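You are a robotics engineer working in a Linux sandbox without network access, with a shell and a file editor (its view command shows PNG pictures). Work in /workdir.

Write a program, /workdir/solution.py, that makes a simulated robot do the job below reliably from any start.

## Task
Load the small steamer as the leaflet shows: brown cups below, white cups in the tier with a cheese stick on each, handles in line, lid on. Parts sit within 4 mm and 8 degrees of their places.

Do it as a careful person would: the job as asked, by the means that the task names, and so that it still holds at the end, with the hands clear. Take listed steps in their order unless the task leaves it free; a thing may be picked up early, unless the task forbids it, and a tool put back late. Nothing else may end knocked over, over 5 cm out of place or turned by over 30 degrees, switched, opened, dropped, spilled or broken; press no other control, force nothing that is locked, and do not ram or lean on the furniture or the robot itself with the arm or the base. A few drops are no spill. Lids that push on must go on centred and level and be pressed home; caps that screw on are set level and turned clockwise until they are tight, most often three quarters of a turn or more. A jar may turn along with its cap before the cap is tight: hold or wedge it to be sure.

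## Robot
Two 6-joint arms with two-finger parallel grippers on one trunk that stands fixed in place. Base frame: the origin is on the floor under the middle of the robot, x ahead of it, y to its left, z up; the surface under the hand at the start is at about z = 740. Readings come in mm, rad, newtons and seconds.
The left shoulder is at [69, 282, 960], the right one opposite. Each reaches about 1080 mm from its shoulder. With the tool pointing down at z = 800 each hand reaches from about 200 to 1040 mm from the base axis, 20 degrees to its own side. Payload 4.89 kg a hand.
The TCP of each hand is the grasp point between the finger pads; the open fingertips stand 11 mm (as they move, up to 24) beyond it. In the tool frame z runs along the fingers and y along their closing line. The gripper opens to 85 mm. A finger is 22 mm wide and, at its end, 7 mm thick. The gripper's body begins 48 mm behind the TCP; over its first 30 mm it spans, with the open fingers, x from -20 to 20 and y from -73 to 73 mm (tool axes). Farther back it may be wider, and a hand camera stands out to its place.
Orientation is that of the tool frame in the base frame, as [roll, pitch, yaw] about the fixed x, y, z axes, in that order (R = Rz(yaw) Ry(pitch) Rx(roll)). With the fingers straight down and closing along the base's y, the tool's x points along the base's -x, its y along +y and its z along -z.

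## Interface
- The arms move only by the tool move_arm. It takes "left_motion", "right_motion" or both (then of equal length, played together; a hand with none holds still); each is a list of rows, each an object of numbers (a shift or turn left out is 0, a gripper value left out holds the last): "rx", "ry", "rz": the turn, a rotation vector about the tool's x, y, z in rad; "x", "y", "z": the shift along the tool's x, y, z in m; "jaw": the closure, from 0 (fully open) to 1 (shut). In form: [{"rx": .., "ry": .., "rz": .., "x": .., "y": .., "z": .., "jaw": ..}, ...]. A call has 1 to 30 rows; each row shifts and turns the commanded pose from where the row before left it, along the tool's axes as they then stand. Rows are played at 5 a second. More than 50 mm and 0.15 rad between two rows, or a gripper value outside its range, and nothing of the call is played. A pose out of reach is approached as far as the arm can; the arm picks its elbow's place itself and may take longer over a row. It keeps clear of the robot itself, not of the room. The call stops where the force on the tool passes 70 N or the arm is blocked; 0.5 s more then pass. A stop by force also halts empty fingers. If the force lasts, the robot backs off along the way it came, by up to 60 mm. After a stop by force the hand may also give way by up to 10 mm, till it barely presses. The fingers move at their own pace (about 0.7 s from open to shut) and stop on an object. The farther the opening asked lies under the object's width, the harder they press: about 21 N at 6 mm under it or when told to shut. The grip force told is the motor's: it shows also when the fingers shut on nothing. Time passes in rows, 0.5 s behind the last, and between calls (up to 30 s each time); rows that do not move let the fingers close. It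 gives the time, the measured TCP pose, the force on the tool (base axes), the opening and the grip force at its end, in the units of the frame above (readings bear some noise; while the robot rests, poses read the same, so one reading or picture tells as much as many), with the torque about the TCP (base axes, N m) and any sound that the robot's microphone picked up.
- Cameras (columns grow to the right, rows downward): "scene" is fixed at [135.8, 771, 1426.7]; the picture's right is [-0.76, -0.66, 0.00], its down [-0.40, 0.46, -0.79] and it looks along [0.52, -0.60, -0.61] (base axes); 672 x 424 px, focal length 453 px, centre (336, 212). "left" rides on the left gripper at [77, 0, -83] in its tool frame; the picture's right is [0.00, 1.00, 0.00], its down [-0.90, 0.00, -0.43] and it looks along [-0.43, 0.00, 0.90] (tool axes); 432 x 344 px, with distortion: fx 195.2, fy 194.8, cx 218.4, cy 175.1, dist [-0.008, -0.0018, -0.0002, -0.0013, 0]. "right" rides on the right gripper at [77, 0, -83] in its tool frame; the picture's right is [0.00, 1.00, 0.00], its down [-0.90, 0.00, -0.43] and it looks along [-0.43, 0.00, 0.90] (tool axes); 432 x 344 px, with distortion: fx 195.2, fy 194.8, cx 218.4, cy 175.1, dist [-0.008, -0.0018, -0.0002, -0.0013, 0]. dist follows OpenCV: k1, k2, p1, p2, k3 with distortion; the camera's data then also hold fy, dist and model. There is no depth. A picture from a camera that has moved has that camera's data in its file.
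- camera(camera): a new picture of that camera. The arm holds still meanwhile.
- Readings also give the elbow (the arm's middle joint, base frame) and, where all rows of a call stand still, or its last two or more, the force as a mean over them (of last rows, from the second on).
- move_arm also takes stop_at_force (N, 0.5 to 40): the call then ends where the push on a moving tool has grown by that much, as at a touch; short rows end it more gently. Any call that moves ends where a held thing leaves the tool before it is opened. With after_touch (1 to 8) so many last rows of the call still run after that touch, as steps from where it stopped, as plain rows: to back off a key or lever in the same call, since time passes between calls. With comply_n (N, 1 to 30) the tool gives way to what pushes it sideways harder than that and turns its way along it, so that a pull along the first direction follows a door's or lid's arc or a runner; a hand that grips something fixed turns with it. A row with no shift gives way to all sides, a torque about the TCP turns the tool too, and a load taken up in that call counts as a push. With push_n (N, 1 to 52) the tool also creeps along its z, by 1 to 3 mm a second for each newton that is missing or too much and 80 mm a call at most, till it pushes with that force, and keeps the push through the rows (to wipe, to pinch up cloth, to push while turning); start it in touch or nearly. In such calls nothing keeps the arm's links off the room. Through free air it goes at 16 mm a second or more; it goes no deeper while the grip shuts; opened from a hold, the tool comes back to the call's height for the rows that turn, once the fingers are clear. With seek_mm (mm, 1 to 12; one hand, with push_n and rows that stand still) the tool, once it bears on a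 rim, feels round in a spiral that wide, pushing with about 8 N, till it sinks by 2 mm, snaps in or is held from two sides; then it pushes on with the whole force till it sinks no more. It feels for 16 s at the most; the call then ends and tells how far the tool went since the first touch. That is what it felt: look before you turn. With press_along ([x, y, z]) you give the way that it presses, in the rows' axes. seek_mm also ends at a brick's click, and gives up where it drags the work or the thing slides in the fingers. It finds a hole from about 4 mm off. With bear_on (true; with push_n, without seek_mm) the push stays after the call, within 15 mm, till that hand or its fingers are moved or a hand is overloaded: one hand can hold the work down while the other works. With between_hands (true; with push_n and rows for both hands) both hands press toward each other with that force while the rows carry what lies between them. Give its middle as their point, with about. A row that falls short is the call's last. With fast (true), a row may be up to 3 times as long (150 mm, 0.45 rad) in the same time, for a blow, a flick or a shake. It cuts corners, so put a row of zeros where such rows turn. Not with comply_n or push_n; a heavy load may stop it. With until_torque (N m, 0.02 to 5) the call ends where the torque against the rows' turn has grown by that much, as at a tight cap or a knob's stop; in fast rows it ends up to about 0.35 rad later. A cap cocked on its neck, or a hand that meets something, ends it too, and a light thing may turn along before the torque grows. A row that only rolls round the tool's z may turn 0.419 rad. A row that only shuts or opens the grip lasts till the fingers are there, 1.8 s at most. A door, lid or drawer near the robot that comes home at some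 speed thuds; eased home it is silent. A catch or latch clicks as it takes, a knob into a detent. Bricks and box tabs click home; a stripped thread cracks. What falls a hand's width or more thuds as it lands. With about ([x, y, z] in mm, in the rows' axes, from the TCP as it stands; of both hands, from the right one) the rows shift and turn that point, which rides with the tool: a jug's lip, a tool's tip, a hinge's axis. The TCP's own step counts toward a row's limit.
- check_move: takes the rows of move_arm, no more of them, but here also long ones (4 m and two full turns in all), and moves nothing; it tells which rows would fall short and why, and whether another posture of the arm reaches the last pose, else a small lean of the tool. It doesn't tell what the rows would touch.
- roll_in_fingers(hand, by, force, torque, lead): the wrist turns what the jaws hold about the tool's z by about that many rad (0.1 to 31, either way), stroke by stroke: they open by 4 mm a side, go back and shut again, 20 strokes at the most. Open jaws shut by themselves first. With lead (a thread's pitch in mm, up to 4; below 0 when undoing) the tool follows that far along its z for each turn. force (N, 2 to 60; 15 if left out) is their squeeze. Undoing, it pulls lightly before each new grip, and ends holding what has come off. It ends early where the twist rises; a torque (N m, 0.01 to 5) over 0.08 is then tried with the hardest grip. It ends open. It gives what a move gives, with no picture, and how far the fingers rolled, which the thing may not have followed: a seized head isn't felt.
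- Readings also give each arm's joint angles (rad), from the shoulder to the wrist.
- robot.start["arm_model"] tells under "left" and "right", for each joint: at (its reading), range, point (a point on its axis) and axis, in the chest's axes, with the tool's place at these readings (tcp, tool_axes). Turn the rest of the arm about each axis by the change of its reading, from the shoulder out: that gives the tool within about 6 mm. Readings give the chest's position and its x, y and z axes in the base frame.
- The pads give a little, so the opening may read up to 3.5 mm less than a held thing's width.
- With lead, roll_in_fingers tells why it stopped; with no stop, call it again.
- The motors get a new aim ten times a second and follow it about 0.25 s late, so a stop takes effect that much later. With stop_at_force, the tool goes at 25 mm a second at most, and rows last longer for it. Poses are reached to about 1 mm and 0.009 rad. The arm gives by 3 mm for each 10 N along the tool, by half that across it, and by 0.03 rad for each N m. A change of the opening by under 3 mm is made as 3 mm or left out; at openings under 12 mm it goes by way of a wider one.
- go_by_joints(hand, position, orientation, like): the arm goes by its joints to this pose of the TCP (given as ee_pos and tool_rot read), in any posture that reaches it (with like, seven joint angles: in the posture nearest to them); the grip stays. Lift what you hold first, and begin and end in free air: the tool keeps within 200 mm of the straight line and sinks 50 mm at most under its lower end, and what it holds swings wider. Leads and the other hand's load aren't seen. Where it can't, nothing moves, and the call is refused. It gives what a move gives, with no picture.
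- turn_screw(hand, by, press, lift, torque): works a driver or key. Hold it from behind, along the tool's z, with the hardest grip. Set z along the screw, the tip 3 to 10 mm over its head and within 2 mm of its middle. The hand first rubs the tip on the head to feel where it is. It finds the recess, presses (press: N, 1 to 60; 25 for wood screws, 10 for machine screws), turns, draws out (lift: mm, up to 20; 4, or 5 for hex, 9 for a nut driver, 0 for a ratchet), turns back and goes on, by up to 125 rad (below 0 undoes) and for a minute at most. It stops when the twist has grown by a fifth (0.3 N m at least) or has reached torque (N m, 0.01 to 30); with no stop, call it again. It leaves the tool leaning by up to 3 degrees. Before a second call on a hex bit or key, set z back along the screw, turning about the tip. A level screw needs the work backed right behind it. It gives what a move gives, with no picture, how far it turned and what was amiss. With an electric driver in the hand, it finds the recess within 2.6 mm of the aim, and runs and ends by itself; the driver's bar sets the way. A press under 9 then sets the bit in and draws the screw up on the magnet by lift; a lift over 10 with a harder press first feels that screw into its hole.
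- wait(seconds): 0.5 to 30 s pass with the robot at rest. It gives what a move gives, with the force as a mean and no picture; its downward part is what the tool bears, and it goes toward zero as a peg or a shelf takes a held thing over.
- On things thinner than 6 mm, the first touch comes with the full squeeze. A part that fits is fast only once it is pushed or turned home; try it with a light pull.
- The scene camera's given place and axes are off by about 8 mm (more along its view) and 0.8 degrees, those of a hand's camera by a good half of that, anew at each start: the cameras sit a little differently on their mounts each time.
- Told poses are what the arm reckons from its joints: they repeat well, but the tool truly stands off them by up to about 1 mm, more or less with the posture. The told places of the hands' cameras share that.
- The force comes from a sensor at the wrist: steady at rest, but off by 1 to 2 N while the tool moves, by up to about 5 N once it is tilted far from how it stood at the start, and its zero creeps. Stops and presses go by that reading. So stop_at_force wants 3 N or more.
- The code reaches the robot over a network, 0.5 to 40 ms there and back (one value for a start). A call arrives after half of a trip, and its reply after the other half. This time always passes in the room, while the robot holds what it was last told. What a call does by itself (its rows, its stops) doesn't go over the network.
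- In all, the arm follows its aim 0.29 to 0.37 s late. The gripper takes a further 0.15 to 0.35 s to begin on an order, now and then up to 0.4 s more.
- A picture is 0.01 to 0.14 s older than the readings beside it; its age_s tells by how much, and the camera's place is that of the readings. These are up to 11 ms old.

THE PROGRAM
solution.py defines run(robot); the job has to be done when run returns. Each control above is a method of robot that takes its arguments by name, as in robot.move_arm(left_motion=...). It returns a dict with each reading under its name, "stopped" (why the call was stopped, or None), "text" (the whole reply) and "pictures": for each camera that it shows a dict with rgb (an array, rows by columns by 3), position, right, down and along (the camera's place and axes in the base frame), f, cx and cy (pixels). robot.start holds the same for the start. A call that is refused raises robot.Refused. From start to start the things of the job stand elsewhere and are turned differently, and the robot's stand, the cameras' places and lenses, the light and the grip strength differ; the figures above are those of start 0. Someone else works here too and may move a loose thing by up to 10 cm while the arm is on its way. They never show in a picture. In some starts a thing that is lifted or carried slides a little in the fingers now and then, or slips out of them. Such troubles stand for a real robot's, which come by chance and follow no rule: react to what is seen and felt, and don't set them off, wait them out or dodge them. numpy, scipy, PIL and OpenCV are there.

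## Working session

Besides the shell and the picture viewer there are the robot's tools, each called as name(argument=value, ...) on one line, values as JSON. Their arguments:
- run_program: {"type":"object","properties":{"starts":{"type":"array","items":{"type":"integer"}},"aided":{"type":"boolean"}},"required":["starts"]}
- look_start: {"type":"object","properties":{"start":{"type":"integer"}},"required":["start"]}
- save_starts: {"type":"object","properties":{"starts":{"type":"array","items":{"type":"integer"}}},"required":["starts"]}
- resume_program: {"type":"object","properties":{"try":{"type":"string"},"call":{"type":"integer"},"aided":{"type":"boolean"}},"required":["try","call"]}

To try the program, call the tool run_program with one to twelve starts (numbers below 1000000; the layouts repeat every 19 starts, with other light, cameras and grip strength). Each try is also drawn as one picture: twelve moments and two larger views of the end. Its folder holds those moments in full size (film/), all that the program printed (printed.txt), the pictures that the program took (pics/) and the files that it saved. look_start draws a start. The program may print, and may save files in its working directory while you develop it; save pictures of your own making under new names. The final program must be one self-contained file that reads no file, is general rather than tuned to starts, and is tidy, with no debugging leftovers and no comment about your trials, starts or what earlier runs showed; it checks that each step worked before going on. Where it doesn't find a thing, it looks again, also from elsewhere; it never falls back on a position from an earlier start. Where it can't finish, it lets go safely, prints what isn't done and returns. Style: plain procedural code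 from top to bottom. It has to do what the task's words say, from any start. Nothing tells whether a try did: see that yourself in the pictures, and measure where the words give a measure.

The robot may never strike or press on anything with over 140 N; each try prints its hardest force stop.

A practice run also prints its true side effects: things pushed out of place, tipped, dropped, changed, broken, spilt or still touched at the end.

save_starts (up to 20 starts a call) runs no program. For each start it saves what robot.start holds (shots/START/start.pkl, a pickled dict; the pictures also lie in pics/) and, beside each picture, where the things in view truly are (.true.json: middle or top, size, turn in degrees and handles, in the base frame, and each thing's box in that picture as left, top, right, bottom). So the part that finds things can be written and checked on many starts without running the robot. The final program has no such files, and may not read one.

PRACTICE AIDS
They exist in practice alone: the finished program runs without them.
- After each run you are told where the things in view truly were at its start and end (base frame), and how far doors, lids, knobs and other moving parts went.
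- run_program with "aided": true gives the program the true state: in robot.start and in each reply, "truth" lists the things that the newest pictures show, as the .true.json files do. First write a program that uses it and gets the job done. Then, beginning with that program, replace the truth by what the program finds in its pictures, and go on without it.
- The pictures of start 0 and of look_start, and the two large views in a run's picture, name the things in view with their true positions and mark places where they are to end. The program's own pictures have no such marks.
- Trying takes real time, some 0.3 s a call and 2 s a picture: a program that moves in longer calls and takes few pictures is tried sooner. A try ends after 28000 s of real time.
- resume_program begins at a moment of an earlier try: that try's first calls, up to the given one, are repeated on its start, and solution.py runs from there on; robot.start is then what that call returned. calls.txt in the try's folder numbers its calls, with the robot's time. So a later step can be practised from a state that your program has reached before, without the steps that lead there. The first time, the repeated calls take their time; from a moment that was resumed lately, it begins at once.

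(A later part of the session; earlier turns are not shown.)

View /workdir/v.png

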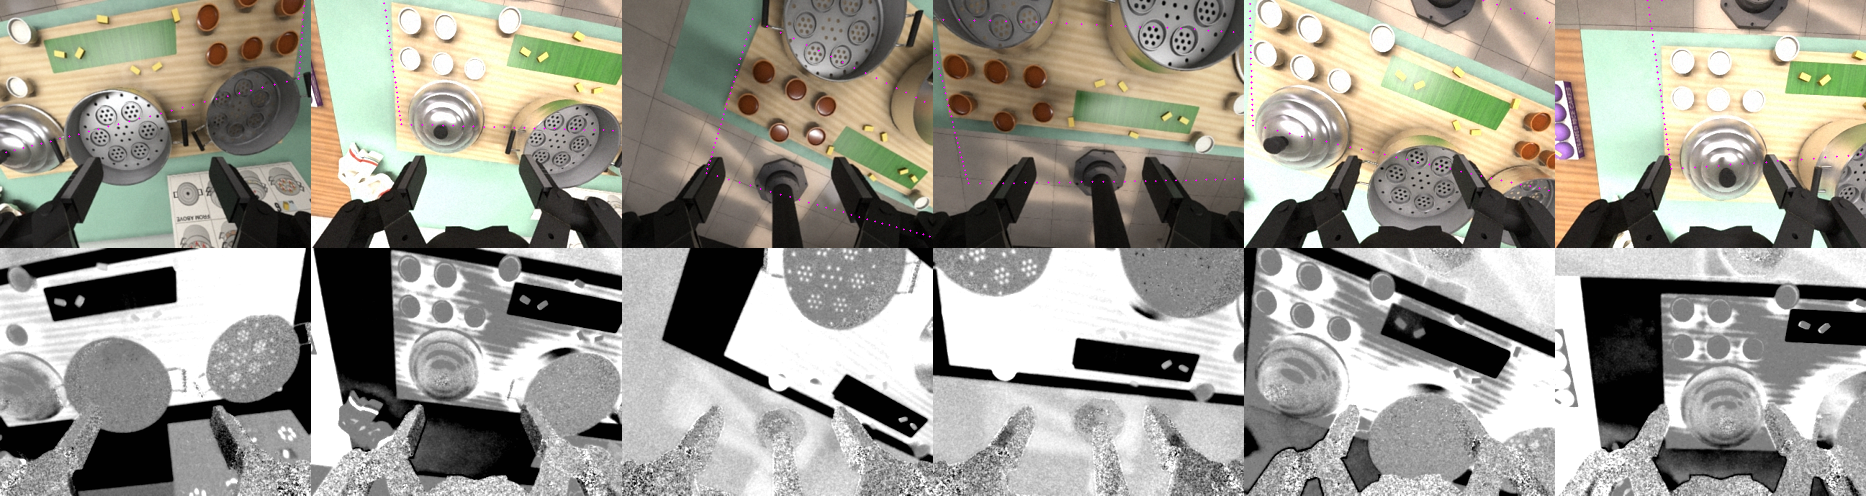

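```bash
cd /workdir && wc -l src/*.py && cat src/a_head.py
```

```text
  362 src/a_head.py
  241 src/b_cam.py
  372 src/c_see.py
  131 src/d_plan.py
  194 src/e_track.py
  345 src/f_job.py
 1645 total
"""Load the small steamer in the leaflet's order.

Six brown cups go into the rings of the pot, the tier goes on with its handles in line, six white cups go into
its rings, a cheese stick is laid on each of them along the circle of cups, and the lid goes on.

Lengths are in mm and angles in degrees. A thing is a dict of its kind, its origin p and its axes R. The origin
is the middle of its foot, or for the pot and the tier the middle of the perforated plate.
"""
from types import SimpleNamespace

import cv2
import numpy as np
from scipy.optimize import least_squares
from scipy.spatial.transform import Rotation

HANDS = ("left", "right")
X, Y, Z = np.eye(3)

# The robot.
ARM_REACH, ARM_FOLDED = 808.0, 195.0
ARM_OFFSET = {"left": -134.0, "right": 134.0}
WRIST_LINK, WRIST_TO_TCP = 100.0, 242.0
ROLL_LIMIT, APART = 171.0, 210.0
FULL_OPENING = 85.0

# The things.
BIG, CUPS = ("pot", "tier", "lid"), ("brown cup", "white cup")
SMALL = (*CUPS, "stick")
TABLE_Z = 740.0
BOARD_HALF, BOARD_THICKNESS = np.array([198.5, 460.0]), 12.0
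LEAFLET_HEIGHT = 290.0
PLATE_HEIGHT = {"pot": 69.6, "tier": 3.6}
RIM_OVER_PLATE = {"pot": 55.4, "tier": 62.4}
TIER_OVER_POT = 49.0
RIM_RADIUS, HANDLE_RADIUS, SEAT_RADIUS = 110.5, 142.0, 60.0
CUP_HEIGHT, CUP_RIM, CUP_MOUTH, CUP_FOOT, BATTER_HEIGHT = 30.0, 24.3, 22.1, 18.5, 25.0
CUP_LYING_TILT, LEANING_TILT, LEANING_OFFSET = 81.0, 35.0, 11.5
STICK_WIDTH, STICK_LENGTH, STICK_THICKNESS = STICK_SIZE = np.array([13.0, 24.0, 11.0])
STICK_BEVEL = 0.35
LID_RADIUS, LID_SKIRT, LID_HEIGHT = 111.0, 10.0, 109.0
LID_CIRCLES = ((LID_RADIUS, 11.5), (80.5, 51.5), (53.0, 69.5))
KNOB_RADIUS, KNOB_MIDDLE = 16.5, 101.0

# How high the hand waits over a thing, and the room between it and each open finger: ample, and least.
HOVER = {"brown cup": 80.0, "white cup": 85.0, "stick": 60.0, "tier": 45.0, "lid": 35.0}
PLAY = {"brown cup": (9, 3), "white cup": (9, 3), "stick": (7, 3), "tier": (11, 8), "lid": (14, 10)}

# How far a held thing may be shifted along and turned about the tool's axes: as it is gripped, and after a slide.
STEADY = (0.6, 0.4, 0.6, 0.7, 0.7, 0)
SLIDE = {"brown cup": (2, 0.5, 2.5, 5, 5, 0), "white cup": (2, 0.5, 2.5, 5, 5, 0), "lid": (2, 0.5, 2, 3, 4, 0)}

# The least edge strength and share of its colour that a small thing must show.
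EVIDENCE = {"brown cup": (0.5, 0.15), "white cup": (0.2, 0.6), "stick": (0.62, 0.5)}
LYING_EVIDENCE = {"brown cup": (0.45, 0.6), "white cup": (0.45, 0.8), "stick": (0.62, 0.5)}

state = SimpleNamespace()


class Trouble(Exception):
    """A step did not work out."""


# ---------------------------------------------------------------- geometry

def turn(axis, degrees):
    """Rotation matrix, or a stack of them, about a unit axis."""
    return Rotation.from_rotvec(np.multiply.outer(np.radians(degrees), axis)).as_matrix()


def circle(radius, degrees, z=0.0):
    a = np.radians(degrees)
    return np.stack(np.broadcast_arrays(radius * np.cos(a), radius * np.sin(a), z), -1)


def heading(v):
    return np.degrees(np.arctan2(v[..., 1], v[..., 0]))


def wrap(degrees, period=360.0):
    return (degrees + period / 2) % period - period / 2


def length(v):
    return np.linalg.norm(v, axis=-1)


def gap(a, b):
    """Distance as seen from above."""
    return length(np.asarray(a)[..., :2] - np.asarray(b)[..., :2])


def swing(a, b):
    """Rotation vector that takes the unit vector a to b by the shortest way."""
    axis = np.cross(a, b)
    return axis * np.arctan2(length(axis), a @ b) / max(length(axis), 1e-9)


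def placed(points, p, R):
    """Points of a body at one pose, or at a stack of poses."""
    return np.asarray(p)[..., None, :] + points @ np.swapaxes(R, -1, -2)


def thing(kind, p, R):
    return {"kind": kind, "p": np.array(p, float), "R": np.array(R, float)}


def known(*kinds):
    return [item for item in state.things if item["kind"] in kinds]


def among(item, items):
    return any(item is each for each in items)


def yaw_of(item):
    return heading(item["R"][:, 1]) - 90


def tilt_of(item):
    return np.degrees(np.arccos(np.clip(item["R"][2, 2], -1, 1)))


def pointing_down(yaw, tilt):
    """Tool axes with a level closing line; a positive tilt lowers the camera."""
    return turn(Z, yaw) @ turn(Y, -np.asarray(tilt)) @ np.diag([-1.0, 1.0, -1.0])


def board_distance(points):
    """Distance outside the board's outline as seen from above; negative within it."""
    local = (np.asarray(points) - state.board["p"]) @ state.board["R"]
    return (abs(local[..., :2]) - BOARD_HALF).max(-1)


def leaflet_distance(points):
    """Distance in front of the plane in which the leaflet leans behind the board."""
    local = (np.asarray(points) - state.board["p"]) @ state.board["R"]
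    return BOARD_HALF[0] + 30 + 0.25 * local[..., 2] - local[..., 0]


# ---------------------------------------------------------------- reach and clearance

def arm_posture(hand, p, R):
    """How far the arm is stretched, its wrist roll and where its wrist joints are, for tool poses."""
    wrist = p - WRIST_TO_TCP * R[..., 2]
    out = wrist - state.shoulder[hand]
    plane = heading(out) - np.degrees(np.arcsin(np.clip(ARM_OFFSET[hand] / length(out[..., :2]), -1, 1)))
    across = circle(1.0, plane + 90)
    link = np.cross(R[..., 2], across)
    link /= length(link)[..., None]
    inner = wrist - WRIST_LINK * link
    forearm_end = inner - ARM_OFFSET[hand] * across
    roll = np.degrees(np.arctan2((link * R[..., 1]).sum(-1), -(link * R[..., 0]).sum(-1)))
    return length(forearm_end - state.shoulder[hand]), roll, np.stack([inner, forearm_end], -2)


def other_hand(hand):
    return HANDS[1 - HANDS.index(hand)]


def parking(hand):
    return state.shoulder[hand] + [340, -ARM_OFFSET[hand] * 0.6, 110]


def reachable(hand, p, R, spare=0.0):
    """Which tool poses the arm can take, well away from the other, parked arm."""
    stretch, roll, joints = arm_posture(hand, p, R)
    wrist, other = np.concatenate([joints, placed(-WRIST_TO_TCP * Z[None], p, R)], -2), other_hand(hand)
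    away = np.minimum(gap(wrist, parking(other)), gap(wrist, state.shoulder[other]) - 80).min(-1)
    within_reach = (stretch < ARM_REACH - spare) & (stretch > ARM_FOLDED + 5 * spare)
    return within_reach & (abs(roll) < ROLL_LIMIT - spare / 2) & (away > APART + spare)


def fingertip(opening):
    """How far the fingertips stand beyond the TCP; the fingers' links carry them forward as they close."""
    return 11 + 0.92 * (np.sqrt(57.15 ** 2 - (opening / 2 - 4.9) ** 2) - 43)


def hand_balls(opening):
    """The hand as balls (x, y, z, radius) in the tool frame."""
    tip, half = fingertip(opening), opening / 2
    bend = np.arccos((half - 4.9) / 57.15) - 0.853
    knuckle = np.array([30.6 + 31.8 * np.cos(bend - 0.13), -83.4 + 31.8 * np.sin(bend - 0.13)])
    joint = np.array([half + 25, tip - 51])
    finger = [(x, half + 6, tip - 1, 1) for x in (-10, -5, 0, 5, 10)]
    for back in range(7, 38, 6):
        finger += [(x, half + out, tip - back, 1) for x, out in ((-10, 6), (-6, 13), (0, 13), (6, 13), (10, 6))]
    for a, b, x, radius in (((half + 8, tip - 45), joint, 7.5, 7.5), (joint, knuckle, 7.5, 7.5),
                            ((half + 8, tip - 45), (13, -77), 12.5, 6)):
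        finger += [(side * x, y, z, radius) for y, z in np.linspace(a, b, 5) for side in (-1, 1)]
    body = [(0, 0, -98, 38), (0, 0, -130, 40), (0, 0, -165, 42), (0, 0, -205, 50), (0, 0, -242, 60),
            (82, 0, -94, 22), (58, 0, -112, 12), (-46, 0, -103, 25)]
    return np.vstack([finger, np.array(finger) * [1, -1, 1, 1], body])


def outline(item):
    """A thing as upright rings (x, y, radius, half width, top, bottom); a ring of radius 0 is a solid post."""
    kind, p, R = item["kind"], item["p"], item["R"]
    x, y, z = p
    if kind in RIM_OVER_PLATE:
        top = z + RIM_OVER_PLATE[kind]
        handles = [(side * r, t, 0) for side in (-1, 1) for r in (122, HANDLE_RADIUS) for t in (-26, -9, 9, 26)]
        return ([(x, y, RIM_RADIUS - 1.8, 1.8, top, 0), (x, y, 0, RIM_RADIUS, z + 3, 0)]
                + [(*h[:2], 0, 10, top - 4, top - 22) for h in placed(np.array(handles), p, R)])
    if kind == "lid":
        steps = ((LID_RADIUS, 30), (100, 48), (82, 64), (58, 77), (30, 81), (KNOB_RADIUS, LID_HEIGHT))
        return [(x, y, 0, radius, z + top, 0) for radius, top in steps]
    if kind == "stick":
        return [(*q[:2], 0, 8, q[2] + 6, 0) for q in placed(np.array([[0, -6, 5.5], [0, 6, 5.5]]), p, R)]
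    middle = p + R[:, 2] * CUP_HEIGHT / 2
    lean = np.sin(np.radians(tilt_of(item)))
    return [(*middle[:2], 0, CUP_RIM + 4 * lean, middle[2] + CUP_HEIGHT / 2 + 12 * lean, 0)]


def obstacles(without=()):
    rings = [(0, 0, 0, 1e5, state.table, 0)]
    for item in state.things:
        if not among(item, without):
            rings += outline(item)
    return np.array(rings, float)


def balls_at(hand, p, R, balls):
    """Middles and radii of the hand's balls and of the wrist joints at a stack of tool poses."""
    centres = np.concatenate([placed(balls[:, :3], p, R), arm_posture(hand, p, R)[2]], -2)
    return centres, np.append(balls[:, 3], [62, 62])


def beside(centres, rings):
    """Distance of each point from each ring as seen from above."""
    away = np.hypot(centres[..., 0, None] - rings[:, 0], centres[..., 1, None] - rings[:, 1])
    return abs(away - rings[:, 2]) - rings[:, 3]


def clearance(hand, p, R, opening, rings, from_above=True):
    """Room from the hand to each ring, the board and the leaflet, at a stack of tool poses and on the way down."""
    centres, radii = balls_at(hand, p, R, hand_balls(opening))
    side = np.dstack([beside(centres, rings), board_distance(centres), leaflet_distance(centres)])
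    over = centres[..., 2, None] - np.append(rings[:, 4], [state.board["p"][2], state.table + LEAFLET_HEIGHT])
    if not from_above:
        over = np.maximum(over, np.append(rings[:, 5], [0, 0]) - centres[..., 2, None])
    room = np.where((side > 0) & (over > 0), np.hypot(side, over), np.maximum(side, over))
    return (room - radii[:, None]).min(-2)


# ---------------------------------------------------------------- moving

def tool_pose(hand):
    axes = Rotation.from_euler("xyz", state.reading[hand + "_tool_rot"]).as_matrix()
    return np.array(state.reading[hand + "_ee_pos"], float), axes


def opening_of(hand):
    return state.reading[hand + "_opening"]


def grip_of(hand):
    return state.reading[hand + "_grip_force"]


def move_through(hand, poses, step=45.0, opening=None, **options):
    """Move along straight lines through the poses. Returns why the robot stopped early, or None."""
    p, R = tool_pose(hand)
    rows = []
    for to_p, to_R in poses:
        twist = Rotation.from_matrix(R.T @ to_R).as_rotvec()
        count = int(max(length(to_p - p) / step, length(twist) / 0.145)) + 1
        for _ in range(count):
            shift = R.T @ (to_p - p) / count / 1000
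            rows.append(dict(zip(("x", "y", "z", "rx", "ry", "rz"), map(float, [*shift, *twist / count]))))
            R = R @ Rotation.from_rotvec(twist / count).as_matrix()
        p = to_p
    if opening is not None:
        rows[0]["jaw"] = float(np.clip(1 - opening / FULL_OPENING, 0, 1))
    for first in range(0, len(rows), 30):
        state.reading = state.robot.move_arm(**{hand + "_motion": rows[first:first + 30]}, **options)
        if state.reading["stopped"]:
            return state.reading["stopped"]
    return None


def set_opening(hand, opening):
    """Move the fingers; the order is given again if they have neither got there nor met anything."""
    row = {"jaw": float(np.clip(1 - opening / FULL_OPENING, 0, 1))}
    for _ in range(2):
        state.reading = state.robot.move_arm(**{hand + "_motion": [row]})
        if abs(opening_of(hand) - opening) < 1.8 or grip_of(hand) > 1.5:
            break


def lower(hand, p, R, enough, step=45.0):
    """Go down to a pose or a light touch; a touch above the height that is enough has to come twice to count."""
    for _ in range(4):
        before = tool_pose(hand)[0][2]
        stopped = move_through(hand, [(p, R)], step, stop_at_force=3 if step < 5 else 4)
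        height = tool_pose(hand)[0][2]
        if not stopped or height < enough or height > before - 1.5:
            return height
    return height


def route(hand, start, goal, balls, rings, axis):
    """Poses that lead from start to goal above everything, or None.

    The hand twists about the given axis, which rides with it, so that a load that is upright stays so. If the
    straight way is out of reach, the hand comes in toward its shoulder and twists there.
    """
    (p0, R0), (p1, R1) = start, goal
    lean = swing(axis, R1 @ R0.T @ axis)
    rest = Rotation.from_rotvec(lean).inv() * Rotation.from_matrix(R1 @ R0.T)
    short = np.degrees(rest.as_rotvec() @ axis)
    inward = circle(1.0, heading(state.shoulder[hand] - (p0 + p1) / 2))
    floor = state.board["p"][2] + (LID_HEIGHT + 15 if gap(p0, p1) > 60 else 0)
    for bulge, midway in ((0, 0), (50, 0), (100, 0), (100, 1), (170, 1), (250, 1), (340, 1)):
        for twist in (short, short - np.copysign(360, short)):
            steps = int(max((gap(p0, p1) + 3 * bulge) / 35, (abs(twist) + np.degrees(length(lean))) / 8)) + 2
            s = np.linspace(0, 1, steps + 8 * midway)
            turned = np.interp(s, [0, 0.25, 0.75, 1], [0, 0.08, 0.92, 1]) if midway else s
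            R = Rotation.from_rotvec(np.outer(turned, lean)).as_matrix() @ turn(axis, turned * twist) @ R0
            p = p0 + np.outer(s, p1 - p0) + np.outer(np.minimum(1.4 * np.sin(np.pi * s), 1) * bulge, inward)
            centres, radii = balls_at(hand, p, R, balls)
            near = beside(centres, rings) < radii[:, None] + 25
            tops = np.maximum(np.where(near, rings[:, 4] + 15, 0).max(-1), floor)
            needed = p[:, 2] + (tops + radii - centres[..., 2]).max(-1)
            needed = np.max([needed, np.append(needed[1:], 0), np.append(0, needed[:-1])], 0)
            p[:, 2] = np.maximum(p[:, 2], needed)
            roll = arm_posture(hand, p, R)[1]
            if reachable(hand, p, R)[1:].all() and abs(np.diff(roll)).max() < 90:
                return list(zip(p, R))
    return None


def travel(hand, p, R, opening=None, load=None):
    """Go up, across and down to a pose; load is the held thing, in the tool frame."""
    start = tool_pose(hand)
    balls = hand_balls(max(opening_of(hand), opening or 0))
    if load:
        balls = np.vstack([balls, load_balls(load)])
    rings = obstacles()
    rings[:, 3] += rings[:, 2]
    rings[:, 2] = 0
    poses = route(hand, start, (p, R), balls, rings, start[1] @ (load["R"][:, 2] if load else Z))
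    if poses is None:
        raise Trouble(f"the {hand} hand has no way to {np.round(p)}")
    step = 36.0 if load else 48.0
    stopped = poses[0][0][2] > start[0][2] + 4 and move_through(hand, poses[:1], step)
    stopped = stopped or move_through(hand, poses[1:], step, opening)
    stopped = stopped or poses[-1][0][2] > p[2] + 1 and move_through(hand, [(p, R)], step)
    if stopped or length(tool_pose(hand)[0] - p) > 8:
        raise Trouble(f"the {hand} hand did not get to {np.round(p)}: {stopped}")


def load_balls(load):
    radius = {"tier": HANDLE_RADIUS, "lid": LID_RADIUS, "stick": 10.0}.get(load["kind"], CUP_RIM)
    disc = np.vstack([circle(radius * share, np.arange(0, 360, 20)) for share in (0.5, 1)])
    return np.column_stack([placed(disc, load["p"], load["R"]), np.full(len(disc), 4.0)])


def park(hand, ahead=0):
    place = parking(hand) + ahead * X
    if length(tool_pose(hand)[0] - place) > 10:
        travel(hand, place, pointing_down(-ARM_OFFSET[hand] / 5, 0), FULL_OPENING)
```

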